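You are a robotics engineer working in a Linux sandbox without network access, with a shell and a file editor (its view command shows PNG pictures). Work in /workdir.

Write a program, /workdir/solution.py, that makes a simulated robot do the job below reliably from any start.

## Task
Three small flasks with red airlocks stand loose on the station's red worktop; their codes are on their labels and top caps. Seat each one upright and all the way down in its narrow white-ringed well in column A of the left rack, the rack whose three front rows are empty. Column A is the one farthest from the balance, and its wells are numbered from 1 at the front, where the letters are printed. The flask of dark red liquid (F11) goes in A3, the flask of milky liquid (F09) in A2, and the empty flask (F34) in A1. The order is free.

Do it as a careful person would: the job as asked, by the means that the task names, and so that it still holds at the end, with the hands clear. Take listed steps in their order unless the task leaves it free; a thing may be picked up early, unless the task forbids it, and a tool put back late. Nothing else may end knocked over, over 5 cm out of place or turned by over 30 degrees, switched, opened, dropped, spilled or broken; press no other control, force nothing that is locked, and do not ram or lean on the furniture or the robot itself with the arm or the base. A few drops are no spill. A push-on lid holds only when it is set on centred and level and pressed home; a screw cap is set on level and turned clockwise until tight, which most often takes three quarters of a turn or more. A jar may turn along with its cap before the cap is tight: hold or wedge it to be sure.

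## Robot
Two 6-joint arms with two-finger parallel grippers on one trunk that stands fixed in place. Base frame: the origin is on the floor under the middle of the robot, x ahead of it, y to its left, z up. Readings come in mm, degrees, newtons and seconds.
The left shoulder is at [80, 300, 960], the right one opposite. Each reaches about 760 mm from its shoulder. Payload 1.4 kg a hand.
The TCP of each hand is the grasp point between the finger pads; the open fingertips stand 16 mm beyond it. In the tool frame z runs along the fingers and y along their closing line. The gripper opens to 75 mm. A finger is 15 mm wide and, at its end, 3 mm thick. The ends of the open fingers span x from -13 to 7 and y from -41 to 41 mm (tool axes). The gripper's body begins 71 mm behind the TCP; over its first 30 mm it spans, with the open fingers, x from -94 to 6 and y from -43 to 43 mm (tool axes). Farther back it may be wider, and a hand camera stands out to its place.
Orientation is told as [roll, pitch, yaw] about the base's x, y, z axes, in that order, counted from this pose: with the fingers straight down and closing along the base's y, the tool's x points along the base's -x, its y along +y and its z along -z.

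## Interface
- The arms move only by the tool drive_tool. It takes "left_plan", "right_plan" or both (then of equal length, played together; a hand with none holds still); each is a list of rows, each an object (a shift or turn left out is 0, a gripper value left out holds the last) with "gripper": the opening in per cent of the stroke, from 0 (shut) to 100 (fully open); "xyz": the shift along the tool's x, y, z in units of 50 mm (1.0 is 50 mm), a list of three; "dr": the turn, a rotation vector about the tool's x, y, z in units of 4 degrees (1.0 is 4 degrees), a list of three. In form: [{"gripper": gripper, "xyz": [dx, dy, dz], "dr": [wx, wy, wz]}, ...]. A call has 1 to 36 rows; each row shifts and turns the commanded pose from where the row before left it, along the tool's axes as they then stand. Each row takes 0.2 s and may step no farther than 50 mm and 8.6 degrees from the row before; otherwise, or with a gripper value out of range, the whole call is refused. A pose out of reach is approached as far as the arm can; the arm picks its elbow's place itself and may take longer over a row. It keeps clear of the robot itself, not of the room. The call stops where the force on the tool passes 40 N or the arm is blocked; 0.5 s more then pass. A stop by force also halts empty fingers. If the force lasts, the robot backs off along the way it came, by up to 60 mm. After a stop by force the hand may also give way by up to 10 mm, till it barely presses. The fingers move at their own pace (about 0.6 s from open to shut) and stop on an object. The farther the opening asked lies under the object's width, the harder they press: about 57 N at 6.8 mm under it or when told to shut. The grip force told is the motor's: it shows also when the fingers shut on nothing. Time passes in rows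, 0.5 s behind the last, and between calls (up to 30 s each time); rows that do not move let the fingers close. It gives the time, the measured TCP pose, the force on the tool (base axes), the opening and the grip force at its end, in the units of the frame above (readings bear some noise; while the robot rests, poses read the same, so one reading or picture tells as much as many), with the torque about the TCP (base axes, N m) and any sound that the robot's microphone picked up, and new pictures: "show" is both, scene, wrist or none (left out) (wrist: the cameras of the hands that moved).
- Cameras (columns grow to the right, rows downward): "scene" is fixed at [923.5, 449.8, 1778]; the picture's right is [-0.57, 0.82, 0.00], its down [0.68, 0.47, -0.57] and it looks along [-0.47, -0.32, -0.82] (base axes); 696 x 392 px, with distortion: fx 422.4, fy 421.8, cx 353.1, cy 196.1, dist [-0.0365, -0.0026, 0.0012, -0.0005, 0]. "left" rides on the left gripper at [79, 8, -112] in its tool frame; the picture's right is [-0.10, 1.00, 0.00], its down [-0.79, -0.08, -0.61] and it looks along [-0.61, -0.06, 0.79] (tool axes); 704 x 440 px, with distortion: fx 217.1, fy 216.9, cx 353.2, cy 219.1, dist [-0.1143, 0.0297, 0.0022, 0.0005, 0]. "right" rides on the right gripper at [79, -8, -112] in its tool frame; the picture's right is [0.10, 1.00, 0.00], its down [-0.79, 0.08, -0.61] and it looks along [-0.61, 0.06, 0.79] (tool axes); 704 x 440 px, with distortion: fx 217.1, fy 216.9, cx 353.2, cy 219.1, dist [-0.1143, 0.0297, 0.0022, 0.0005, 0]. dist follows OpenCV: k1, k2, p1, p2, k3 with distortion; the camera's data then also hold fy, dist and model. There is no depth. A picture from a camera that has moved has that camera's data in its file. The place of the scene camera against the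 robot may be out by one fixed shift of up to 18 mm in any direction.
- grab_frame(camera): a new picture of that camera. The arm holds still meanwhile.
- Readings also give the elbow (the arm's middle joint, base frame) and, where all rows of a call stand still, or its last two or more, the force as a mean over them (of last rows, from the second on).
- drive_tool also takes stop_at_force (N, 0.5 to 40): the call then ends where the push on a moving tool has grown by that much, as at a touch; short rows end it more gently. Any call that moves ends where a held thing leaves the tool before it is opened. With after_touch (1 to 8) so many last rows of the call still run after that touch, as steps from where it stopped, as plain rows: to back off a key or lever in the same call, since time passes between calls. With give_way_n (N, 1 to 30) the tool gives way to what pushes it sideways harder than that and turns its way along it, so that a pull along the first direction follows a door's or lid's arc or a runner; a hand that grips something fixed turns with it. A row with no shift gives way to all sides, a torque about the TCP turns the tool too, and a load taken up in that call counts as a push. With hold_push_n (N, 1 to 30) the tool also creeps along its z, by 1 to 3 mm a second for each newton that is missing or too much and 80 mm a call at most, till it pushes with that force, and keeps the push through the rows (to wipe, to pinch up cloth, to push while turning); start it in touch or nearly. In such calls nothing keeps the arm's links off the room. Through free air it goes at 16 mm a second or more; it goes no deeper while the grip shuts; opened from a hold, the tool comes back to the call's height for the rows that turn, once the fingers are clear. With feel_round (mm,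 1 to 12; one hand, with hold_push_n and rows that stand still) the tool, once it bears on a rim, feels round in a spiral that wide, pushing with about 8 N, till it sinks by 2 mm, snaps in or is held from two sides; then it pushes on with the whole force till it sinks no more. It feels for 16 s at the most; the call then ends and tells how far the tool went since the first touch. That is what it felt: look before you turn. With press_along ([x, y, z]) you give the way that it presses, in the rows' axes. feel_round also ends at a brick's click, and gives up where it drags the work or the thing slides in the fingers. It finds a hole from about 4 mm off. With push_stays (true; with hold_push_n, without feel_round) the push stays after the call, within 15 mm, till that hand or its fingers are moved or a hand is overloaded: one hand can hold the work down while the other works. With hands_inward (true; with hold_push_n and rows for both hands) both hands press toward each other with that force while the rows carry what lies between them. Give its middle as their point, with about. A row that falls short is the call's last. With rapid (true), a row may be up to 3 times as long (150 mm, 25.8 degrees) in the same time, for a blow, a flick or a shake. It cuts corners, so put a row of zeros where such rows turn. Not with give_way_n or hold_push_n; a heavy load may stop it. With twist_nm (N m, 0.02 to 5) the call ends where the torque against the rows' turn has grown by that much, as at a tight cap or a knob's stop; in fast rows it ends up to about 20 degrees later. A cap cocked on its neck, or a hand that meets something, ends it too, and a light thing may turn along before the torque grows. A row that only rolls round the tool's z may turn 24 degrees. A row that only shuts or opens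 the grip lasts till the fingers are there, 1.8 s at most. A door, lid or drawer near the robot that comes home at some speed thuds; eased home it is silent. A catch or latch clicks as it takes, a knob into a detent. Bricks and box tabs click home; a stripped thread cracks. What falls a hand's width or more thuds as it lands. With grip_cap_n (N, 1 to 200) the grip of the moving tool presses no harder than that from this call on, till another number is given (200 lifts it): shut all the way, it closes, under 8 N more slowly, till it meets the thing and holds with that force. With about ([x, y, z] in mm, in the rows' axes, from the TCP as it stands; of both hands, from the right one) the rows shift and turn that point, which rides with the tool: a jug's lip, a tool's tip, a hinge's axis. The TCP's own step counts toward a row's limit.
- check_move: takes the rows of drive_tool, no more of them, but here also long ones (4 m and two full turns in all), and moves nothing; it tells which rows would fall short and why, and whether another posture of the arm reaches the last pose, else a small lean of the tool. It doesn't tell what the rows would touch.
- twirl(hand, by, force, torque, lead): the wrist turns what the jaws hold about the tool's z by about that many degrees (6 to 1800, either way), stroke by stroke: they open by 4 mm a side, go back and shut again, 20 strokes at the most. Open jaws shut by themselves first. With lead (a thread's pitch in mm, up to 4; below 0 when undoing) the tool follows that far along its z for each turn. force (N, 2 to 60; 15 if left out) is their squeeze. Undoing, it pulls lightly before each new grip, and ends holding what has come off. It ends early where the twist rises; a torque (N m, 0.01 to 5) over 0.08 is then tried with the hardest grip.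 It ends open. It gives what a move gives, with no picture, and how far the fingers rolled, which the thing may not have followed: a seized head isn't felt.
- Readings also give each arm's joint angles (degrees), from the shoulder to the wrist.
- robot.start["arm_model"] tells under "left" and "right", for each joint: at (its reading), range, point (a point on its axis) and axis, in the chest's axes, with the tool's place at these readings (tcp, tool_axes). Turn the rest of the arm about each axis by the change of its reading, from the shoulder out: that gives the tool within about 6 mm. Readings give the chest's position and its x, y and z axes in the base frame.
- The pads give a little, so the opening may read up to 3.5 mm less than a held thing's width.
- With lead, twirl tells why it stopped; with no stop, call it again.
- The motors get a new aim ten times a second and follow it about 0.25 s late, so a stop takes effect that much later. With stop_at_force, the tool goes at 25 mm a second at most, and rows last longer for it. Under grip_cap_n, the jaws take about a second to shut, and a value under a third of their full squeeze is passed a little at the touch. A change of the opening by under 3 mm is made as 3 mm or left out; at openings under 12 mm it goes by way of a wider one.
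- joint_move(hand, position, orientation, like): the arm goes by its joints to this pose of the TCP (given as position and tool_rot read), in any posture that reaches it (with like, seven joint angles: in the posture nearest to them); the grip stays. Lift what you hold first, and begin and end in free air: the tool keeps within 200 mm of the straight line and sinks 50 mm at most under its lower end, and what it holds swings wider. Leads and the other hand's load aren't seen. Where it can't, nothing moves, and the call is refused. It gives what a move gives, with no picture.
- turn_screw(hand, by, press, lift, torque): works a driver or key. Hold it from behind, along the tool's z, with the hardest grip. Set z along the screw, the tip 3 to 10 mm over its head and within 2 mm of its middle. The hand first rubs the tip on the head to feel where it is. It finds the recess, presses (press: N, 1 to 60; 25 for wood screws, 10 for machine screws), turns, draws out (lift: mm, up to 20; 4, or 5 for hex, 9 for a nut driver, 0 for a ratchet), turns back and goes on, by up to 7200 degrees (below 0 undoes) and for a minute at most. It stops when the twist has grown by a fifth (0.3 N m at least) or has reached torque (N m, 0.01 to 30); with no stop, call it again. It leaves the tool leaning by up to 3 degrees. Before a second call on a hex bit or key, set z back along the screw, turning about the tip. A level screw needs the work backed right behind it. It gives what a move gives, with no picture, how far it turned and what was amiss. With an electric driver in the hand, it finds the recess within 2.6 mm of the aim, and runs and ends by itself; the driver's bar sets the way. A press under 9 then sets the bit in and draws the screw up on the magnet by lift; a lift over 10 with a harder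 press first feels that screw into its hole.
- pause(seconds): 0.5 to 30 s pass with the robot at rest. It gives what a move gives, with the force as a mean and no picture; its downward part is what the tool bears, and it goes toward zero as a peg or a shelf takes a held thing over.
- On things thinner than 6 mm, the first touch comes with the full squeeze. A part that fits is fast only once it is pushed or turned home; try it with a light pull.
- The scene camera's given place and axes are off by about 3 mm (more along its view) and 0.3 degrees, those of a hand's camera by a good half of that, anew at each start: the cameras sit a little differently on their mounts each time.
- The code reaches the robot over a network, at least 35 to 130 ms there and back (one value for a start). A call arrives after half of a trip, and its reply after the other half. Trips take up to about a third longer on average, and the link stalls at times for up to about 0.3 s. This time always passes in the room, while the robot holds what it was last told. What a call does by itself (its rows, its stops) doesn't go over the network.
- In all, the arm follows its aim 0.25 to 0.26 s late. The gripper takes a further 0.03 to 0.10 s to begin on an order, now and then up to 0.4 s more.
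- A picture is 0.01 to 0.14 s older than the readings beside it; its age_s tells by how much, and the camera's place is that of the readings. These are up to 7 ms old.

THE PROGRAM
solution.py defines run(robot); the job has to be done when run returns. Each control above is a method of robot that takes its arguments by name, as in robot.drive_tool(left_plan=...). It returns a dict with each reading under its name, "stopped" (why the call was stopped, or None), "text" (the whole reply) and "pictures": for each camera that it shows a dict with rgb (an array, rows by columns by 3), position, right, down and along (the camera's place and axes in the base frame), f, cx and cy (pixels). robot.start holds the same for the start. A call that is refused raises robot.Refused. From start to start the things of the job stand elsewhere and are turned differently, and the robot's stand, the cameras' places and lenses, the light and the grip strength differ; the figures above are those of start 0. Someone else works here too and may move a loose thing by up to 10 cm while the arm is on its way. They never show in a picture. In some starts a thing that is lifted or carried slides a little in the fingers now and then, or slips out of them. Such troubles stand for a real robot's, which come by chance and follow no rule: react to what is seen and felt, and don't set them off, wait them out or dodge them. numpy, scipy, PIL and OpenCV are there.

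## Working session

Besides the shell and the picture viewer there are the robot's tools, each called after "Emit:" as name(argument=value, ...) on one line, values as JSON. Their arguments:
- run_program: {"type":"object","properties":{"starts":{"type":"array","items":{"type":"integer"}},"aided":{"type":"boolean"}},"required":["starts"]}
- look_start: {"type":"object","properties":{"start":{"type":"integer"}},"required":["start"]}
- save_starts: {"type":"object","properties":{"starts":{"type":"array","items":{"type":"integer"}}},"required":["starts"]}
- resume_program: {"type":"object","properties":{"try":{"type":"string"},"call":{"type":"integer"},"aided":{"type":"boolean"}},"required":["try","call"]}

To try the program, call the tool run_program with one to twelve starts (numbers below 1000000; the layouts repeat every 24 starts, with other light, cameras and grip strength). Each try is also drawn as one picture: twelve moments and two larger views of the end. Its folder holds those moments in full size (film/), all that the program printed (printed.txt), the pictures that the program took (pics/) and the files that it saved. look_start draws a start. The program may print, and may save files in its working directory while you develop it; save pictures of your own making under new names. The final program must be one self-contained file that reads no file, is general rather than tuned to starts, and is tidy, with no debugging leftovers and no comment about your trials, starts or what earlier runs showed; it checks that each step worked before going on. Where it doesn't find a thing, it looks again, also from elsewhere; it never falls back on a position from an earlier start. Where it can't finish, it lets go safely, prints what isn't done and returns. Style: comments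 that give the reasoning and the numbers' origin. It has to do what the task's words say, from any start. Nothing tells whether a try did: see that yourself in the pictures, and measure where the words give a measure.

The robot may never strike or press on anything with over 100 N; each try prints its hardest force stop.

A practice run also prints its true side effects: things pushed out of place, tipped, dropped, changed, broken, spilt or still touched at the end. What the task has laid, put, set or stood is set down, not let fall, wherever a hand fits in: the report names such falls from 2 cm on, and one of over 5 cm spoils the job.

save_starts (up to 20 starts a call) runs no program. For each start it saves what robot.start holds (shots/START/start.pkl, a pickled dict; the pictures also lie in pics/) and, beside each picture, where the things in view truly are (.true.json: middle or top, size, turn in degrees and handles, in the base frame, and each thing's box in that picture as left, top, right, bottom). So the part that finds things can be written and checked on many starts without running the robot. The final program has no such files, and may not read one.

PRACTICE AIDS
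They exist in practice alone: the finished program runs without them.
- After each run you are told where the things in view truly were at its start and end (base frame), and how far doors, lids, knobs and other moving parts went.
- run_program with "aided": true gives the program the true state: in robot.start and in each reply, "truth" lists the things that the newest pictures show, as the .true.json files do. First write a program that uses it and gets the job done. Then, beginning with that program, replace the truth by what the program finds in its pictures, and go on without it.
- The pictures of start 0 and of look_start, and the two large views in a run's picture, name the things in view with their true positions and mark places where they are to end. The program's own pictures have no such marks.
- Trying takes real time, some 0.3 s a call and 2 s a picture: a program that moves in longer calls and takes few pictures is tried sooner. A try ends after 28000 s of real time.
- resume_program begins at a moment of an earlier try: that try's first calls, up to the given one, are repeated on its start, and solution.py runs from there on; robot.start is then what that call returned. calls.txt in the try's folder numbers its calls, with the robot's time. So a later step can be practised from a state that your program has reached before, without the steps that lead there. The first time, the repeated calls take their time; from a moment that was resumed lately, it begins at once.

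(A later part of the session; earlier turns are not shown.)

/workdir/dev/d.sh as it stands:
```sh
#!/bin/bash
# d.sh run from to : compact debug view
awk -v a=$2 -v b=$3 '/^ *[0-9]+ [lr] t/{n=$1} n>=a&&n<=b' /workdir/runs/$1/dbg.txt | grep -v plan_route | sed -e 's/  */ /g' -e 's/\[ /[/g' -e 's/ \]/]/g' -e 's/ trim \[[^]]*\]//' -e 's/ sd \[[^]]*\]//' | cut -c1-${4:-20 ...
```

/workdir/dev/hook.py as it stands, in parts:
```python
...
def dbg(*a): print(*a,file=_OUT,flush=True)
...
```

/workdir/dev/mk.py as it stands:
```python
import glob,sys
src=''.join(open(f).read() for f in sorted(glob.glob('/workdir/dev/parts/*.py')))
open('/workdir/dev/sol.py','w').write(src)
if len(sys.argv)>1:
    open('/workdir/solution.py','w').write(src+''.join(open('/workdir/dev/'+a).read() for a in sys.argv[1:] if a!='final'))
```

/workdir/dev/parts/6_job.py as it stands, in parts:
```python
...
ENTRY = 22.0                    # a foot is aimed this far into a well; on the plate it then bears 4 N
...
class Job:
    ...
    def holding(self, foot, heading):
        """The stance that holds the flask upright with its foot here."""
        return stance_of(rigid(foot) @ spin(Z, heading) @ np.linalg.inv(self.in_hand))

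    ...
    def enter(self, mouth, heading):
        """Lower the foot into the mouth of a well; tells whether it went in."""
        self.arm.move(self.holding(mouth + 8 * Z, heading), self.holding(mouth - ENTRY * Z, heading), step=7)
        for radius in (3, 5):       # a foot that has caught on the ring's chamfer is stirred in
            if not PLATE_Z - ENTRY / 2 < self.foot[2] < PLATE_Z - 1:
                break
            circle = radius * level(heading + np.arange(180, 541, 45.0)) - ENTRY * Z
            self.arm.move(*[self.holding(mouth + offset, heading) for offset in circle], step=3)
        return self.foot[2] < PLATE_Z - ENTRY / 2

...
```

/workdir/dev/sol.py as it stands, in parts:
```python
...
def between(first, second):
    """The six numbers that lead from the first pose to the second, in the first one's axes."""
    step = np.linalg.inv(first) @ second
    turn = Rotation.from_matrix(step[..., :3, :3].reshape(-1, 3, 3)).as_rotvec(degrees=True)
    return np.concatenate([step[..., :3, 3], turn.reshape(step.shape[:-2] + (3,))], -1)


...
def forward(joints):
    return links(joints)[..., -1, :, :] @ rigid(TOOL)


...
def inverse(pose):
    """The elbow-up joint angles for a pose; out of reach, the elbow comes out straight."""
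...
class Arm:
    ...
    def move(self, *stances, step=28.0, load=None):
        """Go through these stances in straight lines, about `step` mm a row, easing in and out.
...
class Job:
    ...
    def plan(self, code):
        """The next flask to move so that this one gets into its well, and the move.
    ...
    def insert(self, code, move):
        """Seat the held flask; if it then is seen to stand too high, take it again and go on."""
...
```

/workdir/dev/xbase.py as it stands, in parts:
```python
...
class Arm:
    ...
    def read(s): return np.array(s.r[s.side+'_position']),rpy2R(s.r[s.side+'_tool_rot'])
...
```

```bash
cd /workdir; n=$(grep -B0 -A1 "  STOP the" runs/023_start1010/dbg.txt | tail -1 | awk '{print $1}'); echo $n; dev/d.sh 023_start1010 $((n-8)) $((n+14)) 220 | grep -v "^ rack"; grep -B3 "  STOP the" runs/023_start1010/dbg.txt | grep plan_route
```

```text
51
 43 l t58 step/grasp n1 at [-233.5 -261.1 1015.] h-119 p25.1 miss [-0. -0.6 1.] lag 3 e [-0.1 -0.2 0.1 0. -0.3 -0.2] w74.9
 measure_flask [-232.9 -262.1 861.6] change [0.6 0.4 0. 0. 0. 0.] share 0.37
 44 l t60 step/grasp n2 at [-233.7 -261.2 1015.1] h-119 p25.1 miss [0.2 -0.7 1.] lag 3 e [-0.1 -0.2 0. 0.1 -0.2 -0.1] w50.9
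 45 l t61 step/grasp n2 at [-233.9 -261.2 1015.1] h-119 p25.1 miss [0.2 -0.9 1.] lag 3 e [-0.1 -0.1 -0.1 0.2 -0.2 -0.1] w42.7
 46 l t62 step/lift n6 at [-232.5 -263.6 899.2] h-119 p25.0 miss [1.1 1.5 -0.8] lag 29 e [-0.1 0.1 0.1 -0.4 -0.4 0.] w42.7
 47 l t63 step/lift/check_hold n1 at [-232.3 -263.7 899.] h-119 p25.0 miss [1.1 1.7 -0.9] lag 29 e [-0.1 0.1 0.1 -0.4 -0.4 0.] w42.7
 measure_flask [-231.5 -264.2 898.7] change [0. 1. -0.3 0. 0. 0.] share 0.31
 48 l t70 step/insert/find_mouth/travel n30 at [174.6 1.5 961.1] h-33 p26.5 miss [-0.7 -0.6 -13.4] lag 56 e [-0.2 1.2 0.2 -0. -0.3 0.] w42.7
 49 l t71 step/insert/find_mouth/travel n1 at [175.9 -0. 963.] h-33 p26.1 miss [1.3 -1.1 -11.5] lag 50 e [-0.2 1.2 0.1 -0.3 -0.2 0.] w42.7
 50 l t72 step/insert/find_mouth/check_hold n1 at [175.9 -0.1 963.5] h-33 p26.1 miss [1.3 -1.2 -11.] lag 50 e [-0.2 1.2 -0.1 -0.1 -0.2 0.] w42.7
 measure_flask [174.2 0.9 960.6] change [0. -0.7 0.3 -0. -0. 0.] share 0.32
 STOP the left arm stopped: stopped in row 8 (left hand): the arm was blocked; the commanded pose is now the measured one
 51 l t76 step/insert/find_mouth/enter n8 at [167.3 6.3 908.2] h-33 p27.8 miss [1.5 -0.8 1.6] lag 42 e [-0.1 -0. -0.1 -0.2 -0.1 -0.1] w42.7
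 52 l t78 recover/lift n10 at [173.3 3.6 978.7] h-33 p27.1 miss [3.1 0.4 4.2] lag 33 e [0. -0.9 1.3 -1.4 -0.1 -0.] w42.7
 53 l t79 recover/lift/check_hold n1 at [173.2 3.4 979.] h-33 p27.1 miss [3. 0.2 4.6] lag 33 e [-0. -0.8 1.1 -1.3 -0.1 -0.] w42.7
 measure_flask [172.6 3.9 978.5] change [0. -0.3 -0.6 -0. -0. -0.] share 0.30
 54 l t87 recover/set_down/travel n36 at [-229.8 -263.4 899.] h-119 p25.3 miss [-0.4 3.4 -2.5] lag 43 e [0.1 0.6 -0.5 0. -0.5 -0.] w42.7
 55 l t88 recover/set_down/travel n1 at [-229.6 -263.4 903.8] h-119 p25.2 miss [-0.5 3.6 2.3] lag 34 e [0.1 0.5 -1.4 0.8 -0.5 -0.1] w42.7
 56 l t89 recover/set_down/travel n1 at [-229.5 -263.4 904.] h-119 p25.2 miss [-0.5 3.7 2.4] lag 34 e [0.1 0.6 -1.6 0.9 -0.4 0.] w42.7
 57 l t90 recover/set_down/check_hold n1 at [-229.5 -263.4 904.1] h-119 p25.2 miss [-0.5 3.7 2.5] lag 34 e [0.1 0.6 -1.6 1. -0.4 0.] w42.7
 measure_flask [-228.8 -263.8 904.1] change [-0. 0.7 -0. -0. -0. -0.] share 0.32
 58 l t92 recover/set_down/lower n8 at [-231.8 -267. 862.] h-119 p24.3 miss [3.7 3.4 4.5] lag 35 e [-0. -0.4 0.3 -1.2 -0. -0.] w42.7
 59 l t93 recover/set_down/lower n4 at [-231.8 -267.6 861.6] h-119 p24.2 miss [4.3 3.7 4.1] lag 10 e [0. -0.2 0.1 -1.1 0.2 0.1] w42.7
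 60 l t94 recover/set_down/lower/check_hold n1 at [-231.7 -267.5 861.7] h-119 p24.2 miss [4.2 3.7 4.2] lag 11 e [0. -0.2 0.1 -1.1 0.2 0.1] w42.7
 measure_flask [-231.1 -267.8 861.7] change [0. 0.7 -0. 0. 0. 0.] share 0.30
 61 l t95 recover/set_down/release n2 at [-232.9 -261.9 1014.] h-119 p24.6 miss [0.2 0.6 2.4] lag 8 e [0.1 -0.3 0.3 -0.7 0.2 0.1] w57.6
 62 l t98 recover/set_down/release n11 at [-216.5 -220.7 1119.4] h-119 p24.8 miss [1.2 -5. 2.8] lag 6 e [-0.4 -0.9 1.2 -0.6 0.2 -0.2] w57.6
 63 l t99 recover/set_down/release n2 at [-215.4 -222. 1120.2] h-119 p24.6 miss [1.9 -3.4 3.6] lag 6 e [-0.3 -0.4 0.1 -0.3 0.3 -0.2] w74.6
 64 l t100 recover/set_down/release n1 at [-215.3 -222.6 1119.3] h-119 p24.6 miss [2.3 -3. 2.7] lag 3 e [-0.3 -0.4 0.4 -0.6 0.2 -0.3] w74.6
 65 l t101 recover/set_down/release n1 at [-215.2 -222.5 1119.3] h-119 p24.6 miss [2.2 -3. 2.7] lag 2 e [-0.3 -0.3 0.3 -0.5 0.3 -0.2] w74.6
```

```bash
cd /workdir; cat > dev/t19.py <<'EOF'
import glob,pickle,sys
from sol import *
np.set_printoptions(precision=1,suppress=True,linewidth=200)
rows=[]
for f in sorted(glob.glob('../runs/01[2-9]*/log.pkl')+glob.glob('../runs/02*/log.pkl')):
    L=pickle.load(open(f,'rb'))
    for i,e in enumerate(L):
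        if 'cmd' not in e: continue
        b=between(forward(e['q']),e['cmd']); 
        rows.append((np.linalg.norm(b[:3]),np.linalg.norm(b[3:]),f[8:-8],i+1,e['tag'],inverse(e['cmd'])-e['q'],e['trim'],e['r'].get('stopped'),e['n']))
rows.sort(key=lambda r:-r[0])
for r in rows[:22]: print('%.0f %.1f'%r[:2],*r[2:])
print()
rows.sort(key=lambda r:-r[1])
for r in rows[:6]: print('%.0f %.1f'%r[:2],*r[2:])
EOF
cd dev; python t19.py; grep -l "STOP" ../runs/*/dbg.txt; python - <<'EOF'
import pickle,numpy as np
np.set_printoptions(precision=1,suppress=True,linewidth=200)
L=pickle.load(open('/workdir/runs/023_start1010/log.pkl','rb'))
for i in range(44,52): print(i+1,L[i]['trim'],L[i]['aim'],L[i]['q'],L[i]['r']['left_ft_force'])
EOF
sed -n 50,53p ../runs/023_start1010/calls.txt
```

```text
64 9.0 016_start4 119 step/take [-0.2 -2.8 -1.9 -4.3 -0.2  0. ] [-0.1  0.1 -0.3 -0.   0.1 -0.1] None 7
64 9.0 016_start4 120 step/take/check_hold [-0.2 -2.8 -1.8 -4.4 -0.3 -0. ] [-0.1  0.1 -0.3 -0.   0.1 -0.1] None 1
63 8.9 016_start4 121  [-0.2 -2.7 -1.9 -4.2 -0.3  0. ] [-0.1  0.1 -0.3 -0.   0.1 -0.1] None 1
58 8.4 018_start14 34 step/take [ 0.1 -2.6 -2.  -3.8  0.3  0.1] [ 0.2  0.1 -0.2 -0.   0.2  0.1] None 7
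58 8.4 018_start14 35 step/take/check_hold [ 0.1 -2.6 -2.  -3.8  0.3  0.1] [ 0.2  0.1 -0.2 -0.   0.2  0.1] None 1
56 8.8 023_start1010 48 step/insert/find_mouth/travel [ 0.2 -2.8 -1.1 -5.   0.  -0.3] [-0.1  0.2  0.1 -0.3  0.1 -0.1] None 30
54 7.9 017_start4 136 step/take [-0.2 -2.5 -1.4 -4.  -0.1  0. ] [ 0.2 -0.1  0.2 -0.   0.3  0. ] None 7
54 8.6 018_start14 40 step/insert/enter [ 0.  -2.9  0.3 -6.  -0.  -0.2] [ 0.1  0.3 -0.5  0.1  0.1 -0.1] None 8
54 8.6 019_start1004 38 step/insert/enter [ 0.  -3.  -0.3 -5.3 -0.1 -0.4] [-0.   0.1 -0.2  0.  -0.1  0. ] None 8
54 8.2 017_start6 83 step/take [ 0.1 -2.2 -2.3 -3.6  0.1  0.3] [ 0.4  0.1 -0.2 -0.   0.4  0.3] None 7
54 8.1 017_start6 84 step/take/check_hold [ 0.1 -2.2 -2.4 -3.4  0.1  0.3] [ 0.4  0.1 -0.2 -0.   0.4  0.3] None 1
54 7.9 017_start4 137 step/take/check_hold [-0.2 -2.4 -1.4 -4.1 -0.2  0. ] [ 0.2 -0.1  0.2 -0.   0.3  0. ] None 1
53 8.8 016_start7 41 step/insert/enter [ 0.3 -2.8 -0.2 -5.7  0.5  0.2] [-0.  -0.2  0.1 -0.1 -0.  -0. ] None 8
53 8.5 020_start1011 55 step/insert/enter [ 0.1 -2.8 -0.7 -5.1 -0.2 -0.1] [-0.   0.4 -0.8  0.3  0.  -0.1] None 8
53 8.3 020_start1010 45 step/insert/enter [ 0.  -2.7 -0.9 -4.7 -0.  -0.1] [-0.2  0.1  0.1 -0.2 -0.2 -0.2] None 8
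53 8.2 016_start2 46 step/insert/enter [ 0.3 -2.5 -1.2 -4.5  0.2 -0.2] [ 0.   0.1 -0.  -0.1  0.  -0.1] None 8
53 8.1 018_start10 39 step/insert/enter [ 0.1 -2.7 -0.4 -5.1 -0.2  0.1] [-0.  -0.1  0.1 -0.1 -0.1 -0. ] None 8
53 8.3 017_start4 141 step/insert/enter [ 0.3 -2.8 -0.6 -4.9  0.2  0.1] [ 0.3 -0.1  0.3 -0.3  0.4  0. ] None 8
53 8.2 020_start1008 45 step/insert/enter [ 0.1 -2.5 -1.2 -4.5  0.3  0.2] [ 0.1 -0.   0.1 -0.1  0.2  0.3] None 8
52 8.2 017_start13 84 step/insert/enter [-0.3 -2.8 -0.7 -4.7 -0.5  0.1] [-0.   0.   0.  -0.1 -0.   0.1] None 8
52 8.2 018_start18 45 step/insert/enter [ 0.4 -2.8 -0.6 -4.8  0.7  0.2] [ 0.1 -0.1  0.2  0.   0.1 -0.1] None 8
52 8.1 023_start1014 37 step/lift [-0.  -2.5 -1.6 -4.  -0.1  0.2] [-0.  -0.1  0.1 -0.1 -0.1  0.2] None 7

64 9.0 016_start4 120 step/take/check_hold [-0.2 -2.8 -1.8 -4.4 -0.3 -0. ] [-0.1  0.1 -0.3 -0.   0.1 -0.1] None 1
64 9.0 016_start4 119 step/take [-0.2 -2.8 -1.9 -4.3 -0.2  0. ] [-0.1  0.1 -0.3 -0.   0.1 -0.1] None 7
63 8.9 016_start4 121  [-0.2 -2.7 -1.9 -4.2 -0.3  0. ] [-0.1  0.1 -0.3 -0.   0.1 -0.1] None 1
56 8.8 023_start1010 48 step/insert/find_mouth/travel [ 0.2 -2.8 -1.1 -5.   0.  -0.3] [-0.1  0.2  0.1 -0.3  0.1 -0.1] None 30
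53 8.8 016_start7 41 step/insert/enter [ 0.3 -2.8 -0.2 -5.7  0.5  0.2] [-0.  -0.2  0.1 -0.1 -0.  -0. ] None 8
54 8.6 018_start14 40 step/insert/enter [ 0.  -2.9  0.3 -6.  -0.  -0.2] [ 0.1  0.3 -0.5  0.1  0.1 -0.1] None 8
../runs/012_start0/dbg.txt
../runs/014_start2/dbg.txt
../runs/023_start1010/dbg.txt
45 [-0.1  0.2  0.1 -0.3  0.1 -0.1] [-27.6  37.7  65.6  17.1  39.4  25.4] [-27.7  37.6  65.5  17.3  39.2  25.3] [-4.0, 1.8, -0.3]
46 [-0.1  0.2  0.1 -0.3  0.1 -0.1] [-27.7  38.7  55.1  26.6  39.4  25.4] [-27.8  38.8  55.2  26.3  39.   25.4] [-6.7, 4.7, -8.2]
47 [-0.1  0.2  0.1 -0.3  0.1 -0.1] [-27.7  38.7  55.1  26.6  39.4  25.4] [-27.8  38.8  55.2  26.3  39.   25.5] [-7.8, 3.5, -6.3]
48 [-0.1  0.2  0.1 -0.3  0.1 -0.1] [11.7 33.2 48.6 28.8 -2.1  0.6] [11.6 34.3 48.9 28.8 -2.4  0.7] [13.5, 2.9, 2.2]
49 [-0.1  0.2  0.1 -0.3  0.1 -0.1] [11.7 33.2 48.6 28.8 -2.1  0.6] [11.5 34.3 48.7 28.5 -2.3  0.7] [-6.9, -2.4, -9.0]
50 [-0.  -0.3  0.1 -0.2  0.2 -0.1] [11.7 33.2 48.6 28.8 -2.1  0.6] [11.5 34.4 48.5 28.7 -2.3  0.7] [-1.6, 0.6, -5.9]
51 [-0.  -0.3  0.1 -0.2  0.2 -0.1] [11.8 30.4 66.1 16.5 -1.9  0.8] [11.7 30.4 66.  16.3 -2.   0.7] [5.9, 2.3, -0.8]
52 [-0.  -0.3  0.1 -0.2  0.2 -0.1] [11.8 38.7 36.8 37.7 -1.9  0.7] [11.8 37.8 38.  36.3 -2.   0.6] [-12.8, -3.0, -12.2]
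50 72.0 s drive_tool
51 74.8 s drive_tool
52 75.6 s joint_move
53 78.1 s drive_tool
```

```bash
cd /workdir; for r in 012_start0 014_start2; do grep -B4 -A2 "STOP" runs/$r/dbg.txt | grep -v "rack\|measure" | sed -e 's/  */ /g' | cut -c1-250; echo; done; python - <<'EOF'
import pickle,numpy as np,sys
sys.path.insert(0,'/workdir/dev')
from sol import *
np.set_printoptions(precision=1,suppress=True,linewidth=200)
for r in ('012_start0','014_start2','023_start1010'):
    L=pickle.load(open(f'/workdir/runs/{r}/log.pkl','rb'))
    for i,e in enumerate(L):
        if e['r'].get('stopped') or (r=='023_start1010' and i==50):
            for k in (i-2,i-1,i):
                x=L[k]; b=between(forward(x['q']),x['cmd']); print(r,k+1,np.linalg.norm(b[:3]).round(),np.linalg.norm(b[3:]).round(1),x['q'],inverse(x['cmd']),x['r']['time_s'])
            print(e['r']['text'][:900])
            break
EOF
```

```text
 6 l t63 n2 at [163.4 11.3 938.5] h-33 p29.5 miss [-15.3 0.3 -36. ] e [-0.1 1.6 2.1 1.4 -0.2 0.1] trim [-0. -0.1 0.1 0.1 0. 0. ] w42.8
 7 l t64 n2 at [163.2 11.1 938.8] h-33 p29.5 miss [-15.4 0. -35.7] e [-0.1 1.6 2. 1.5 -0.2 0.1] trim [-0. -0.1 0.1 0.1 0. 0. ] w42.8
 8 l t65 n1 at [159.2 13.3 940.2] h-33 p30.1 miss [-20. -0.3 -34.2] e [-0.1 1.5 1.4 2.8 -0.1 0.1] trim [ 0. -0.9 -0.9 -0.7 0.1 -0.1] w42.8
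 9 l t66 n2 at [159.1 13.5 940.6] h-33 p30.1 miss [-20.2 -0.2 -33.8] e [-0.1 1.5 1.3 2.9 -0.1 0.1] trim [ 0. -0.9 -0.9 -0.7 0.1 -0.1] w42.8
Traceback (most recent call last):
 File "solution.py", line 1041, in run

 38 l t59 step/insert n2 at [171.3 3.6 964. ] h-33 p26.2 miss [ -4.5 -0.6 -10.4] e [-0.3 0.6 0.4 0.6 -0.4 0.2] trim [ 0. -0.3 0.4 0.1 0.1 -0. ] w42.2
 39 l t60 step/insert n2 at [171.3 3.6 963.9] h-33 p26.2 miss [ -4.5 -0.6 -10.5] e [-0.3 0.5 0.4 0.6 -0.4 0.2] trim [ 0. -0.3 0.4 0.1 0.1 -0. ] w42.2
 40 l t61 step/insert n1 at [174.5 1.2 973. ] h-33 p24.8 miss [-0.6 -0.9 -1.5] e [-0. 0. 0.1 0. 0.1 -0.1] trim [ 0.2 -0.6 0.2 -0.2 0.3 -0.1] w42.2
 42 l t63 n1 at [155.7 13. 950.8] h-33 p29.7 miss [-0. -0.1 -0.1] e [-0. -0. 0.1 -0. -0. -0. ] trim [ 0.2 -0.6 0.2 -0.2 0.3 -0.1] w42.2
Traceback (most recent call last):
  File "<stdin>", line 10, in <module>
KeyError: 'cmd'
```

```bash
cd /workdir; python - <<'EOF'
p='/workdir/dev/parts/6_job.py'; s=open(p).read()
s=s.replace('''        self.arm.move(self.holding(mouth + 8 * Z, heading), self.holding(mouth - ENTRY * Z, heading), step=7)
''','''        with contextlib.suppress(Trouble):  # the sag may be taken for a block; the foot's height tells
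            self.arm.move(self.holding(mouth + 8 * Z, heading), self.holding(mouth - ENTRY * Z, heading), step=7)
''')
open(p,'w').write(s)
EOF
python dev/mk.py hook.py
```

```text
(no output)
```

Emit:
run_program(starts=[1015,1016,1017,1018,1019,1020,1021,1022])

```text
start 1015: the program ran to its end; ended at 181 s after 122 calls; force stops 0; side effects: none; picture: runs/024_start1015/film.png
truly, at the start (base frame, mm): small fermentation flask middle [549.0, -125.0, 939.0], turned -140.0 degrees; small fermentation flask middle [514.0, 125.0, 939.0], turned -68.0 degrees; small fermentation flask middle [368.0, 98.0, 939.0], turned -130.0 degrees; left rack well A1 top [533.0, 304.0, 893.0], turned -45.0 degrees; left coolant valve middle [416.0, 390.0, 890.0], turned to 0.0 degrees (shut 0.0, open 90.0); left rack cable middle [500.0, 433.0, 907.0]; airlock middle [376.0, 91.0, 1041.0], turned -130.0 degrees; airlock middle [556.0, -134.0, 1041.0], turned -140.0 degrees; vent cap middle [376.0, 91.0, 1076.0], turned -130.0 degrees; vent cap middle [556.0, -134.0, 1077.0], turned -140.0 degrees; airlock middle [525.0, 129.0, 1044.0], turned -68.0 degrees; vent cap middle [525.0, 129.0, 1082.0], turned -68.0 degrees
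truly, at the end (base frame, mm): small fermentation flask middle [651.0, 430.0, 972.0], turned -88.0 degrees; small fermentation flask middle [593.0, 359.0, 972.0], turned -37.0 degrees; left rack well A2 top [596.0, 367.0, 893.0], turned -45.0 degrees; small fermentation flask middle [526.0, 306.0, 972.0], turned -96.0 degrees; left rack well A1 top [533.0, 304.0, 893.0], turned -45.0 degrees; vent cap middle [537.0, 305.0, 1109.0], turned -96.0 degrees; airlock middle [537.0, 305.0, 1074.0], turned -96.0 degrees; vent cap middle [600.0, 368.0, 1115.0], turned -37.0 degrees; airlock middle [600.0, 368.0, 1077.0], turned -37.0 degrees; left coolant valve middle [416.0, 390.0, 890.0], turned to 0.0 degrees (shut 0.0, open 90.0); left rack cable middle [500.0, 433.0, 907.0]; vent cap middle [662.0, 430.0, 1110.0], turned -87.0 degrees; airlock middle [662.0, 430.0, 1074.0], turned -88.0 degrees
truly, parts that move: left coolant valve turns from 0 (shut) to 90 (open) degrees: 0 at the start, 0 to 0 on the way, 0 at the end; balance tare key slides from 0 (shut) to 2 (open) mm: -0 at the start, -0 to -0 on the way, -0 at the end; balance power key slides from 0 (shut) to 2 (open) mm: -0 at the start, -0 to -0 on the way, -0 at the end
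F11 is seated in A3
F09 is seated in A2
F34 is seated in A1

start 1016: the program ran to its end; ended at 202 s after 132 calls; force stops 0; side effects: none; picture: runs/024_start1016/film.png
truly, at the start (base frame, mm): small fermentation flask middle [607.0, -144.0, 939.0], turned 86.0 degrees; left rack well A3 top [659.0, 430.0, 893.0], turned -45.0 degrees; small fermentation flask middle [440.0, 99.0, 939.0], turned -153.0 degrees; left rack well A2 top [596.0, 367.0, 893.0], turned -45.0 degrees; small fermentation flask middle [352.0, 166.0, 939.0], turned -132.0 degrees; left rack well A1 top [533.0, 304.0, 893.0], turned -45.0 degrees; left coolant valve middle [416.0, 390.0, 890.0], turned to 0.0 degrees (shut 0.0, open 90.0); airlock middle [361.0, 158.0, 1041.0], turned -132.0 degrees; left rack cable middle [500.0, 433.0, 907.0]; vent cap middle [361.0, 158.0, 1076.0], turned -132.0 degrees; airlock middle [595.0, -143.0, 1041.0], turned 86.0 degrees; airlock middle [445.0, 89.0, 1044.0], turned -153.0 degrees; vent cap middle [595.0, -143.0, 1077.0], turned 86.0 degrees; vent cap middle [445.0, 89.0, 1082.0], turned -153.0 degrees
truly, at the end (base frame, mm): small fermentation flask middle [669.0, 438.0, 972.0], turned 137.0 degrees; small fermentation flask middle [596.0, 377.0, 972.0], turned -168.0 degrees; left rack well A2 top [596.0, 367.0, 893.0], turned -45.0 degrees; small fermentation flask middle [524.0, 308.0, 972.0], turned -106.0 degrees; left rack well A1 top [533.0, 304.0, 893.0], turned -45.0 degrees; vent cap middle [535.0, 304.0, 1109.0], turned -106.0 degrees; airlock middle [535.0, 304.0, 1074.0], turned -106.0 degrees; vent cap middle [599.0, 367.0, 1115.0], turned -168.0 degrees; airlock middle [599.0, 367.0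, 1077.0], turned -168.0 degrees; left coolant valve middle [416.0, 390.0, 890.0], turned to 0.0 degrees (shut 0.0, open 90.0); left rack cable middle [500.0, 433.0, 907.0]; vent cap middle [662.0, 430.0, 1110.0], turned 137.0 degrees; airlock middle [662.0, 430.0, 1074.0], turned 137.0 degrees
truly, parts that move: left coolant valve turns from 0 (shut) to 90 (open) degrees: 0 at the start, 0 to 0 on the way, 0 at the end; balance tare key slides from 0 (shut) to 2 (open) mm: -0 at the start, -0 to -0 on the way, -0 at the end; balance power key slides from 0 (shut) to 2 (open) mm: -0 at the start, -0 to -0 on the way, -0 at the end
F11 is seated in A3
F09 is seated in A2
F34 is seated in A1

start 1017: the program ran to its end; ended at 178 s after 114 calls; force stops 0; side effects: none; picture: runs/024_start1017/film.png
truly, at the start (base frame, mm): small fermentation flask middle [693.0, -27.0, 939.0], turned -44.0 degrees; small fermentation flask middle [430.0, -16.0, 939.0], turned -148.0 degrees; small fermentation flask middle [430.0, 201.0, 939.0], turned -171.0 degrees; left coolant valve middle [416.0, 390.0, 890.0], turned to 0.0 degrees (shut 0.0, open 90.0); airlock middle [432.0, 190.0, 1041.0], turned -171.0 degrees; left rack cable middle [500.0, 433.0, 907.0]; vent cap middle [432.0, 190.0, 1076.0], turned -171.0 degrees; airlock middle [436.0, -25.0, 1044.0], turned -148.0 degrees; vent cap middle [436.0, -25.0, 1082.0], turned -148.0 degrees; airlock middle [701.0, -19.0, 1041.0], turned -44.0 degrees
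truly, at the end (base frame, mm): small fermentation flask middle [657.0, 417.0, 972.0], turned -6.0 degrees; small fermentation flask middle [588.0, 368.0, 972.0], turned -100.0 degrees; small fermentation flask middle [528.0, 314.0, 972.0], turned -154.0 degrees; left rack well A1 top [533.0, 304.0, 893.0], turned -45.0 degrees; vent cap middle [533.0, 303.0, 1109.0], turned -154.0 degrees; airlock middle [533.0, 303.0, 1074.0], turned -154.0 degrees; vent cap middle [599.0, 366.0, 1115.0], turned -100.0 degrees; airlock middle [599.0, 366.0, 1077.0], turned -100.0 degrees; left coolant valve middle [416.0, 390.0, 890.0], turned to 0.0 degrees (shut 0.0, open 90.0); left rack cable middle [500.0, 433.0, 907.0]; vent cap middle [658.0, 428.0, 1110.0], turned -6.0 degrees; airlock middle [658.0, 428.0, 1074.0], turned -6.0 degrees
truly, parts that move: left coolant valve turns from 0 (shut) to 90 (open) degrees: 0 at the start, 0 to 0 on the way, 0 at the end; balance tare key slides from 0 (shut) to 2 (open) mm: -0 at the start, -0 to -0 on the way, -0 at the end; balance power key slides from 0 (shut) to 2 (open) mm: -0 at the start, -0 to -0 on the way, -0 at the end
F11 is seated in A3
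F09 is seated in A2
F34 is seated in A1

start 1018: the program ran to its end; ended at 173 s after 117 calls; force stops 0; side effects: none; picture: runs/024_start1018/film.png
truly, at the start (base frame, mm): small fermentation flask middle [610.0, -7.0, 939.0], turned -131.0 degrees; small fermentation flask middle [531.0, 83.0, 939.0], turned 6.0 degrees; small fermentation flask middle [438.0, 201.0, 939.0], turned -59.0 degrees; left rack well A1 top [569.0, 339.0, 893.0], turned -45.0 degrees; airlock middle [448.0, 207.0, 1041.0], turned -59.0 degrees; vent cap middle [448.0, 207.0, 1076.0], turned -59.0 degrees; left rack cable middle [536.0, 468.0, 907.0]; airlock middle [530.0, 94.0, 1044.0], turned 6.0 degrees; vent cap middle [530.0, 94.0, 1082.0], turned 6.0 degrees; airlock middle [618.0, -14.0, 1041.0], turned -131.0 degrees; vent cap middle [618.0, -14.0, 1077.0], turned -131.0 degrees
truly, at the end (base frame, mm): small fermentation flask middle [686.0, 470.0, 972.0], turned -113.0 degrees; small fermentation flask middle [640.0, 394.0, 972.0], turned 29.0 degrees; left rack well A2 top [631.0, 402.0, 893.0], turned -45.0 degrees; small fermentation flask middle [561.0, 331.0, 972.0], turned -41.0 degrees; left rack well A1 top [569.0, 339.0, 893.0], turned -45.0 degrees; vent cap middle [569.0, 340.0, 1109.0], turned -41.0 degrees; airlock middle [569.0, 340.0, 1074.0], turned -41.0 degrees; vent cap middle [634.0, 404.0, 1115.0], turned 29.0 degrees; airlock middle [634.0, 404.0, 1077.0], turned 29.0 degrees; left coolant valve middle [451.0, 425.0, 890.0], turned to 0.0 degrees (shut 0.0, open 90.0); left rack cable middle [536.0, 468.0, 907.0]; vent cap middle [696.0, 465.0, 1110.0], turned -113.0 degrees; airlock middle [696.0, 465.0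, 1074.0], turned -113.0 degrees
truly, parts that move: left coolant valve turns from 0 (shut) to 90 (open) degrees: 0 at the start, 0 to 0 on the way, 0 at the end; balance tare key slides from 0 (shut) to 2 (open) mm: -0 at the start, -0 to -0 on the way, -0 at the end; balance power key slides from 0 (shut) to 2 (open) mm: -0 at the start, -0 to -0 on the way, -0 at the end
F11 is seated in A3
F09 is seated in A2
F34 is seated in A1

start 1019: the program ran to its end; ended at 181 s after 119 calls; force stops 0; side effects: none; picture: runs/024_start1019/film.png
truly, at the start (base frame, mm): small fermentation flask middle [594.0, -78.0, 939.0], turned -66.0 degrees; small fermentation flask middle [357.0, 57.0, 939.0], turned -20.0 degrees; left rack well A2 top [596.0, 367.0, 893.0], turned -45.0 degrees; small fermentation flask middle [377.0, 211.0, 939.0], turned -60.0 degrees; left rack well A1 top [533.0, 304.0, 893.0], turned -45.0 degrees; airlock middle [387.0, 217.0, 1041.0], turned -60.0 degrees; vent cap middle [387.0, 217.0, 1076.0], turned -60.0 degrees; airlock middle [604.0, -74.0, 1041.0], turned -66.0 degrees; airlock middle [361.0, 68.0, 1044.0], turned -20.0 degrees; vent cap middle [604.0, -74.0, 1077.0], turned -66.0 degrees; vent cap middle [361.0, 68.0, 1082.0], turned -20.0 degrees
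truly, at the end (base frame, mm): small fermentation flask middle [660.0, 419.0, 972.0], turned -11.0 degrees; small fermentation flask middle [604.0, 358.0, 972.0], turned 24.0 degrees; left rack well A2 top [596.0, 367.0, 893.0], turned -45.0 degrees; small fermentation flask middle [525.0, 296.0, 972.0], turned -45.0 degrees; left rack well A1 top [533.0, 304.0, 893.0], turned -45.0 degrees; vent cap middle [533.0, 304.0, 1109.0], turned -45.0 degrees; airlock middle [533.0, 304.0, 1074.0], turned -45.0 degrees; vent cap middle [599.0, 368.0, 1115.0], turned 24.0 degrees; airlock middle [599.0, 368.0, 1077.0], turned 24.0 degrees; left coolant valve middle [416.0, 390.0, 890.0], turned to 0.0 degrees (shut 0.0, open 90.0); left rack cable middle [500.0, 433.0, 907.0]; vent cap middle [662.0, 430.0, 1110.0], turned -11.0 degrees; airlock middle [662.0, 430.0, 1074.0], turned -11.0 degrees
truly, parts that move: left coolant valve turns from 0 (shut) to 90 (open) degrees: 0 at the start, 0 to 0 on the way, 0 at the end; balance tare key slides from 0 (shut) to 2 (open) mm: -0 at the start, -0 to -0 on the way, -0 at the end; balance power key slides from 0 (shut) to 2 (open) mm: -0 at the start, -0 to -0 on the way, -0 at the end
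F11 is seated in A3
F09 is seated in A2
F34 is seated in A1

start 1020: the program ran to its end; ended at 184 s after 120 calls; force stops 0; side effects: none; picture: runs/024_start1020/film.png
truly, at the start (base frame, mm): small fermentation flask middle [651.0, 20.0, 939.0], turned 44.0 degrees; small fermentation flask middle [379.0, 29.0, 939.0], turned -22.0 degrees; small fermentation flask middle [521.0, 140.0, 939.0], turned -70.0 degrees; left rack well A1 top [533.0, 304.0, 893.0], turned -45.0 degrees; left coolant valve middle [416.0, 390.0, 890.0], turned to 0.0 degrees (shut 0.0, open 90.0); left rack cable middle [500.0, 433.0, 907.0]; airlock middle [383.0, 40.0, 1044.0], turned -22.0 degrees; airlock middle [531.0, 144.0, 1041.0], turned -70.0 degrees; vent cap middle [531.0, 144.0, 1076.0], turned -70.0 degrees; vent cap middle [383.0, 40.0, 1082.0], turned -22.0 degrees; airlock middle [643.0, 28.0, 1041.0], turned 44.0 degrees
truly, at the end (base frame, mm): small fermentation flask middle [671.0, 427.0, 972.0], turned 65.0 degrees; small fermentation flask middle [604.0, 358.0, 972.0], turned 25.0 degrees; left rack well A2 top [596.0, 367.0, 893.0], turned -45.0 degrees; small fermentation flask middle [527.0, 297.0, 972.0], turned -51.0 degrees; left rack well A1 top [533.0, 304.0, 893.0], turned -45.0 degrees; vent cap middle [536.0, 304.0, 1109.0], turned -51.0 degrees; airlock middle [536.0, 304.0, 1074.0], turned -51.0 degrees; vent cap middle [599.0, 368.0, 1115.0], turned 25.0 degrees; airlock middle [599.0, 368.0, 1077.0], turned 25.0 degrees; left coolant valve middle [416.0, 390.0, 890.0], turned to 0.0 degrees (shut 0.0, open 90.0); left rack cable middle [500.0, 433.0, 907.0]; vent cap middle [661.0, 432.0, 1110.0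], turned 65.0 degrees; airlock middle [661.0, 432.0, 1074.0], turned 65.0 degrees
truly, parts that move: left coolant valve turns from 0 (shut) to 90 (open) degrees: 0 at the start, 0 to 0 on the way, 0 at the end; balance tare key slides from 0 (shut) to 2 (open) mm: -0 at the start, -0 to -0 on the way, -0 at the end; balance power key slides from 0 (shut) to 2 (open) mm: -0 at the start, -0 to -0 on the way, -0 at the end
F11 is seated in A3
F09 is seated in A2
F34 is seated in A1

start 1021: the program ran to its end; ended at 251 s after 161 calls; force stops 0; side effects: none; picture: runs/024_start1021/film.png
truly, at the start (base frame, mm): small fermentation flask middle [731.0, -98.0, 939.0], turned 52.0 degrees; small fermentation flask middle [453.0, -34.0, 939.0], turned -68.0 degrees; small fermentation flask middle [461.0, 139.0, 939.0], turned -121.0 degrees; left rack cable middle [500.0, 433.0, 907.0]; airlock middle [471.0, 133.0, 1041.0], turned -121.0 degrees; vent cap middle [471.0, 133.0, 1076.0], turned -121.0 degrees; airlock middle [464.0, -30.0, 1044.0], turned -68.0 degrees; vent cap middle [464.0, -30.0, 1082.0], turned -68.0 degrees; airlock middle [722.0, -91.0, 1041.0], turned 52.0 degrees; vent cap middle [722.0, -91.0, 1077.0], turned 52.0 degrees
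truly, at the end (base frame, mm): small fermentation flask middle [672.0, 435.0, 972.0], turned 112.0 degrees; small fermentation flask middle [594.0, 355.0, 972.0], turned -21.0 degrees; left rack well A2 top [596.0, 367.0, 893.0], turned -45.0 degrees; small fermentation flask middle [523.0, 305.0, 972.0], turned -99.0 degrees; left rack well A1 top [533.0, 304.0, 893.0], turned -45.0 degrees; vent cap middle [534.0, 303.0, 1109.0], turned -99.0 degrees; airlock middle [534.0, 303.0, 1074.0], turned -99.0 degrees; vent cap middle [598.0, 365.0, 1115.0], turned -21.0 degrees; airlock middle [598.0, 365.0, 1077.0], turned -21.0 degrees; left coolant valve middle [416.0, 390.0, 890.0], turned to 0.0 degrees (shut 0.0, open 90.0); left rack cable middle [500.0, 433.0, 907.0]; vent cap middle [662.0, 431.0, 1110.0], turned 112.0 degrees; airlock middle [662.0, 431.0, 1074.0], turned 112.0 degrees
truly, parts that move: left coolant valve turns from 0 (shut) to 90 (open) degrees: 0 at the start, 0 to 0 on the way, 0 at the end; balance tare key slides from 0 (shut) to 2 (open) mm: -0 at the start, -0 to -0 on the way, -0 at the end; balance power key slides from 0 (shut) to 2 (open) mm: -0 at the start, -0 to -0 on the way, -0 at the end; balance test key slides from 0 (shut) to 2 (open) mm: -0 at the start, -0 to -0 on the way, -0 at the end
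F11 is seated in A3
F09 is seated in A2
F34 is seated in A1

start 1022: the program ran to its end; ended at 189 s after 123 calls; force stops 0; side effects: none; picture: runs/024_start1022/film.png
truly, at the start (base frame, mm): small fermentation flask middle [523.0, -47.0, 939.0], turned -86.0 degrees; left rack well A3 top [694.0, 465.0, 893.0], turned -45.0 degrees; small fermentation flask middle [562.0, 87.0, 939.0], turned -163.0 degrees; left rack well A2 top [631.0, 402.0, 893.0], turned -45.0 degrees; small fermentation flask middle [444.0, 197.0, 939.0], turned -105.0 degrees; left rack well A1 top [569.0, 339.0, 893.0], turned -45.0 degrees; left coolant valve middle [451.0, 425.0, 890.0], turned to 0.0 degrees (shut 0.0, open 90.0); airlock middle [455.0, 194.0, 1041.0], turned -105.0 degrees; vent cap middle [455.0, 194.0, 1076.0], turned -105.0 degrees; left rack cable middle [536.0, 468.0, 907.0]; airlock middle [534.0, -46.0, 1041.0], turned -86.0 degrees; vent cap middle [534.0, -46.0, 1077.0], turned -86.0 degrees; airlock middle [566.0, 76.0, 1044.0], turned -163.0 degrees; vent cap middle [566.0, 76.0, 1082.0], turned -163.0 degrees
truly, at the end (base frame, mm): small fermentation flask middle [691.0, 457.0, 972.0], turned -35.0 degrees; small fermentation flask middle [627.0, 414.0, 972.0], turned -144.0 degrees; left rack well A2 top [631.0, 402.0, 893.0], turned -45.0 degrees; small fermentation flask middle [560.0, 340.0, 972.0], turned -86.0 degrees; left rack well A1 top [569.0, 339.0, 893.0], turned -45.0 degrees; vent cap middle [571.0, 341.0, 1109.0], turned -86.0 degrees; airlock middle [571.0, 341.0, 1074.0], turned -86.0 degrees; vent cap middle [633.0, 404.0, 1115.0], turned -144.0 degrees; airlock middle [633.0, 404.0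, 1077.0], turned -144.0 degrees; left coolant valve middle [451.0, 425.0, 890.0], turned to 0.0 degrees (shut 0.0, open 90.0); left rack cable middle [536.0, 468.0, 907.0]; vent cap middle [697.0, 466.0, 1110.0], turned -35.0 degrees; airlock middle [697.0, 466.0, 1074.0], turned -35.0 degrees
truly, parts that move: left coolant valve turns from 0 (shut) to 90 (open) degrees: 0 at the start, 0 to 0 on the way, 0 at the end; balance tare key slides from 0 (shut) to 2 (open) mm: -0 at the start, -0 to -0 on the way, -0 at the end; balance power key slides from 0 (shut) to 2 (open) mm: -0 at the start, -0 to -0 on the way, -0 at the end
F11 is seated in A3
F09 is seated in A2
F34 is seated in A1
```

```bash
cd /workdir; cat > dev/ev.py <<'EOF'
"""ev.py glob : summary of notable events per run"""
import glob,re,sys,numpy as np
for f in sorted(sum((glob.glob(f'/workdir/runs/{g}/dbg.txt') for g in sys.argv[1:]),[])):
    last='';ev=[];ent=0;stir=0;looks=0;n=0;sh=[];z=[];plan=[];tries=0;lowz=[]
    for l in open(f):
        m=re.match(r' *(\d+) [lr] t\d+ (\S+) n(\d+) at \[([^]]*)\]',l)
        if m:
            n=m.group(1); last=m.group(2)
            if last.endswith('enter'): ent+=1
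            if last.endswith('survey'): looks+=1
            if last.endswith('find_mouth/check_hold'): lowz.append(round(float(m.group(4).split()[2])-949.5))
            if 'SOUND' in l: ev.append(f'{n}:'+l[l.index('SOUND'):].strip()[:80])
        if '  STOP the' in l: ev.append(f'{n}:STOP')
        if 'PLAN' in l: plan.append(l.split()[1]+l.split("'")[1][0] if "'" in l else l.split()[1]+'-')
        if 'measure_flask' in l:
            v=[float(x) for x in re.findall(r'-?\d+\.\d*',l)]; sh.append(v[-1])
            if 'check_hold' in last and abs(v[5])>2.5: ev.append(f'{n}:slide{v[5]}')
            if 'inspect' in last: z.append(v[2])
            if last.endswith('grasp'): tries+=1
    print(f.split('/')[3],'looks',looks,'grasplooks',tries,'enter',ent,'gap',lowz,'minhue',min(sh,default=0),'z',z,*plan,*ev)
EOF
python dev/ev.py '023*' '024*'
```

```text
023_start1010 looks 12 grasplooks 13 enter 4 gap [14, 25, 25, 29] minhue 0.23 z [893.0, 893.3, 892.7] F11l F11l F09l F34l 50:STOP
023_start1012 looks 11 grasplooks 12 enter 4 gap [22, 24, 27] minhue 0.25 z [892.7, 893.3, 893.0] F11r F11l F09l F34l
023_start1013 looks 8 grasplooks 10 enter 3 gap [28, 26, 24] minhue 0.24 z [893.3, 892.7, 892.3] F11l F09l F34l
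023_start1014 looks 7 grasplooks 9 enter 3 gap [25, 23, 26] minhue 0.26 z [892.3, 893.3, 892.3] F11l F09l F34l
024_start1015 looks 7 grasplooks 9 enter 3 gap [24, 26, 26] minhue 0.28 z [892.7, 893.4, 893.0] F11l F09l F34l
024_start1016 looks 7 grasplooks 11 enter 3 gap [23, 24, 26] minhue 0.28 z [893.0, 894.0, 893.7] F11l F09l F34l
024_start1017 looks 6 grasplooks 9 enter 3 gap [18, 30, 26] minhue 0.2 z [892.6, 893.3, 893.0] F11l F09l F34l
024_start1018 looks 6 grasplooks 9 enter 3 gap [24, 27, 30] minhue 0.26 z [892.7, 893.0, 892.7] F11l F09l F34l
024_start1019 looks 7 grasplooks 9 enter 3 gap [22, 28, 26] minhue 0.26 z [893.0, 893.3, 893.3] F11l F09l F34l
024_start1020 looks 7 grasplooks 9 enter 3 gap [20, 26, 24] minhue 0.26 z [893.3, 893.7, 893.4] F11l F09l F34l
024_start1021 looks 8 grasplooks 12 enter 3 gap [28, 25, 25] minhue 0.25 z [892.7, 892.7, 893.0] F11r F11l F09l F34l
024_start1022 looks 6 grasplooks 9 enter 3 gap [24, 30, 26] minhue 0.24 z [893.3, 893.3, 893.3] F11l F09l F34l
```

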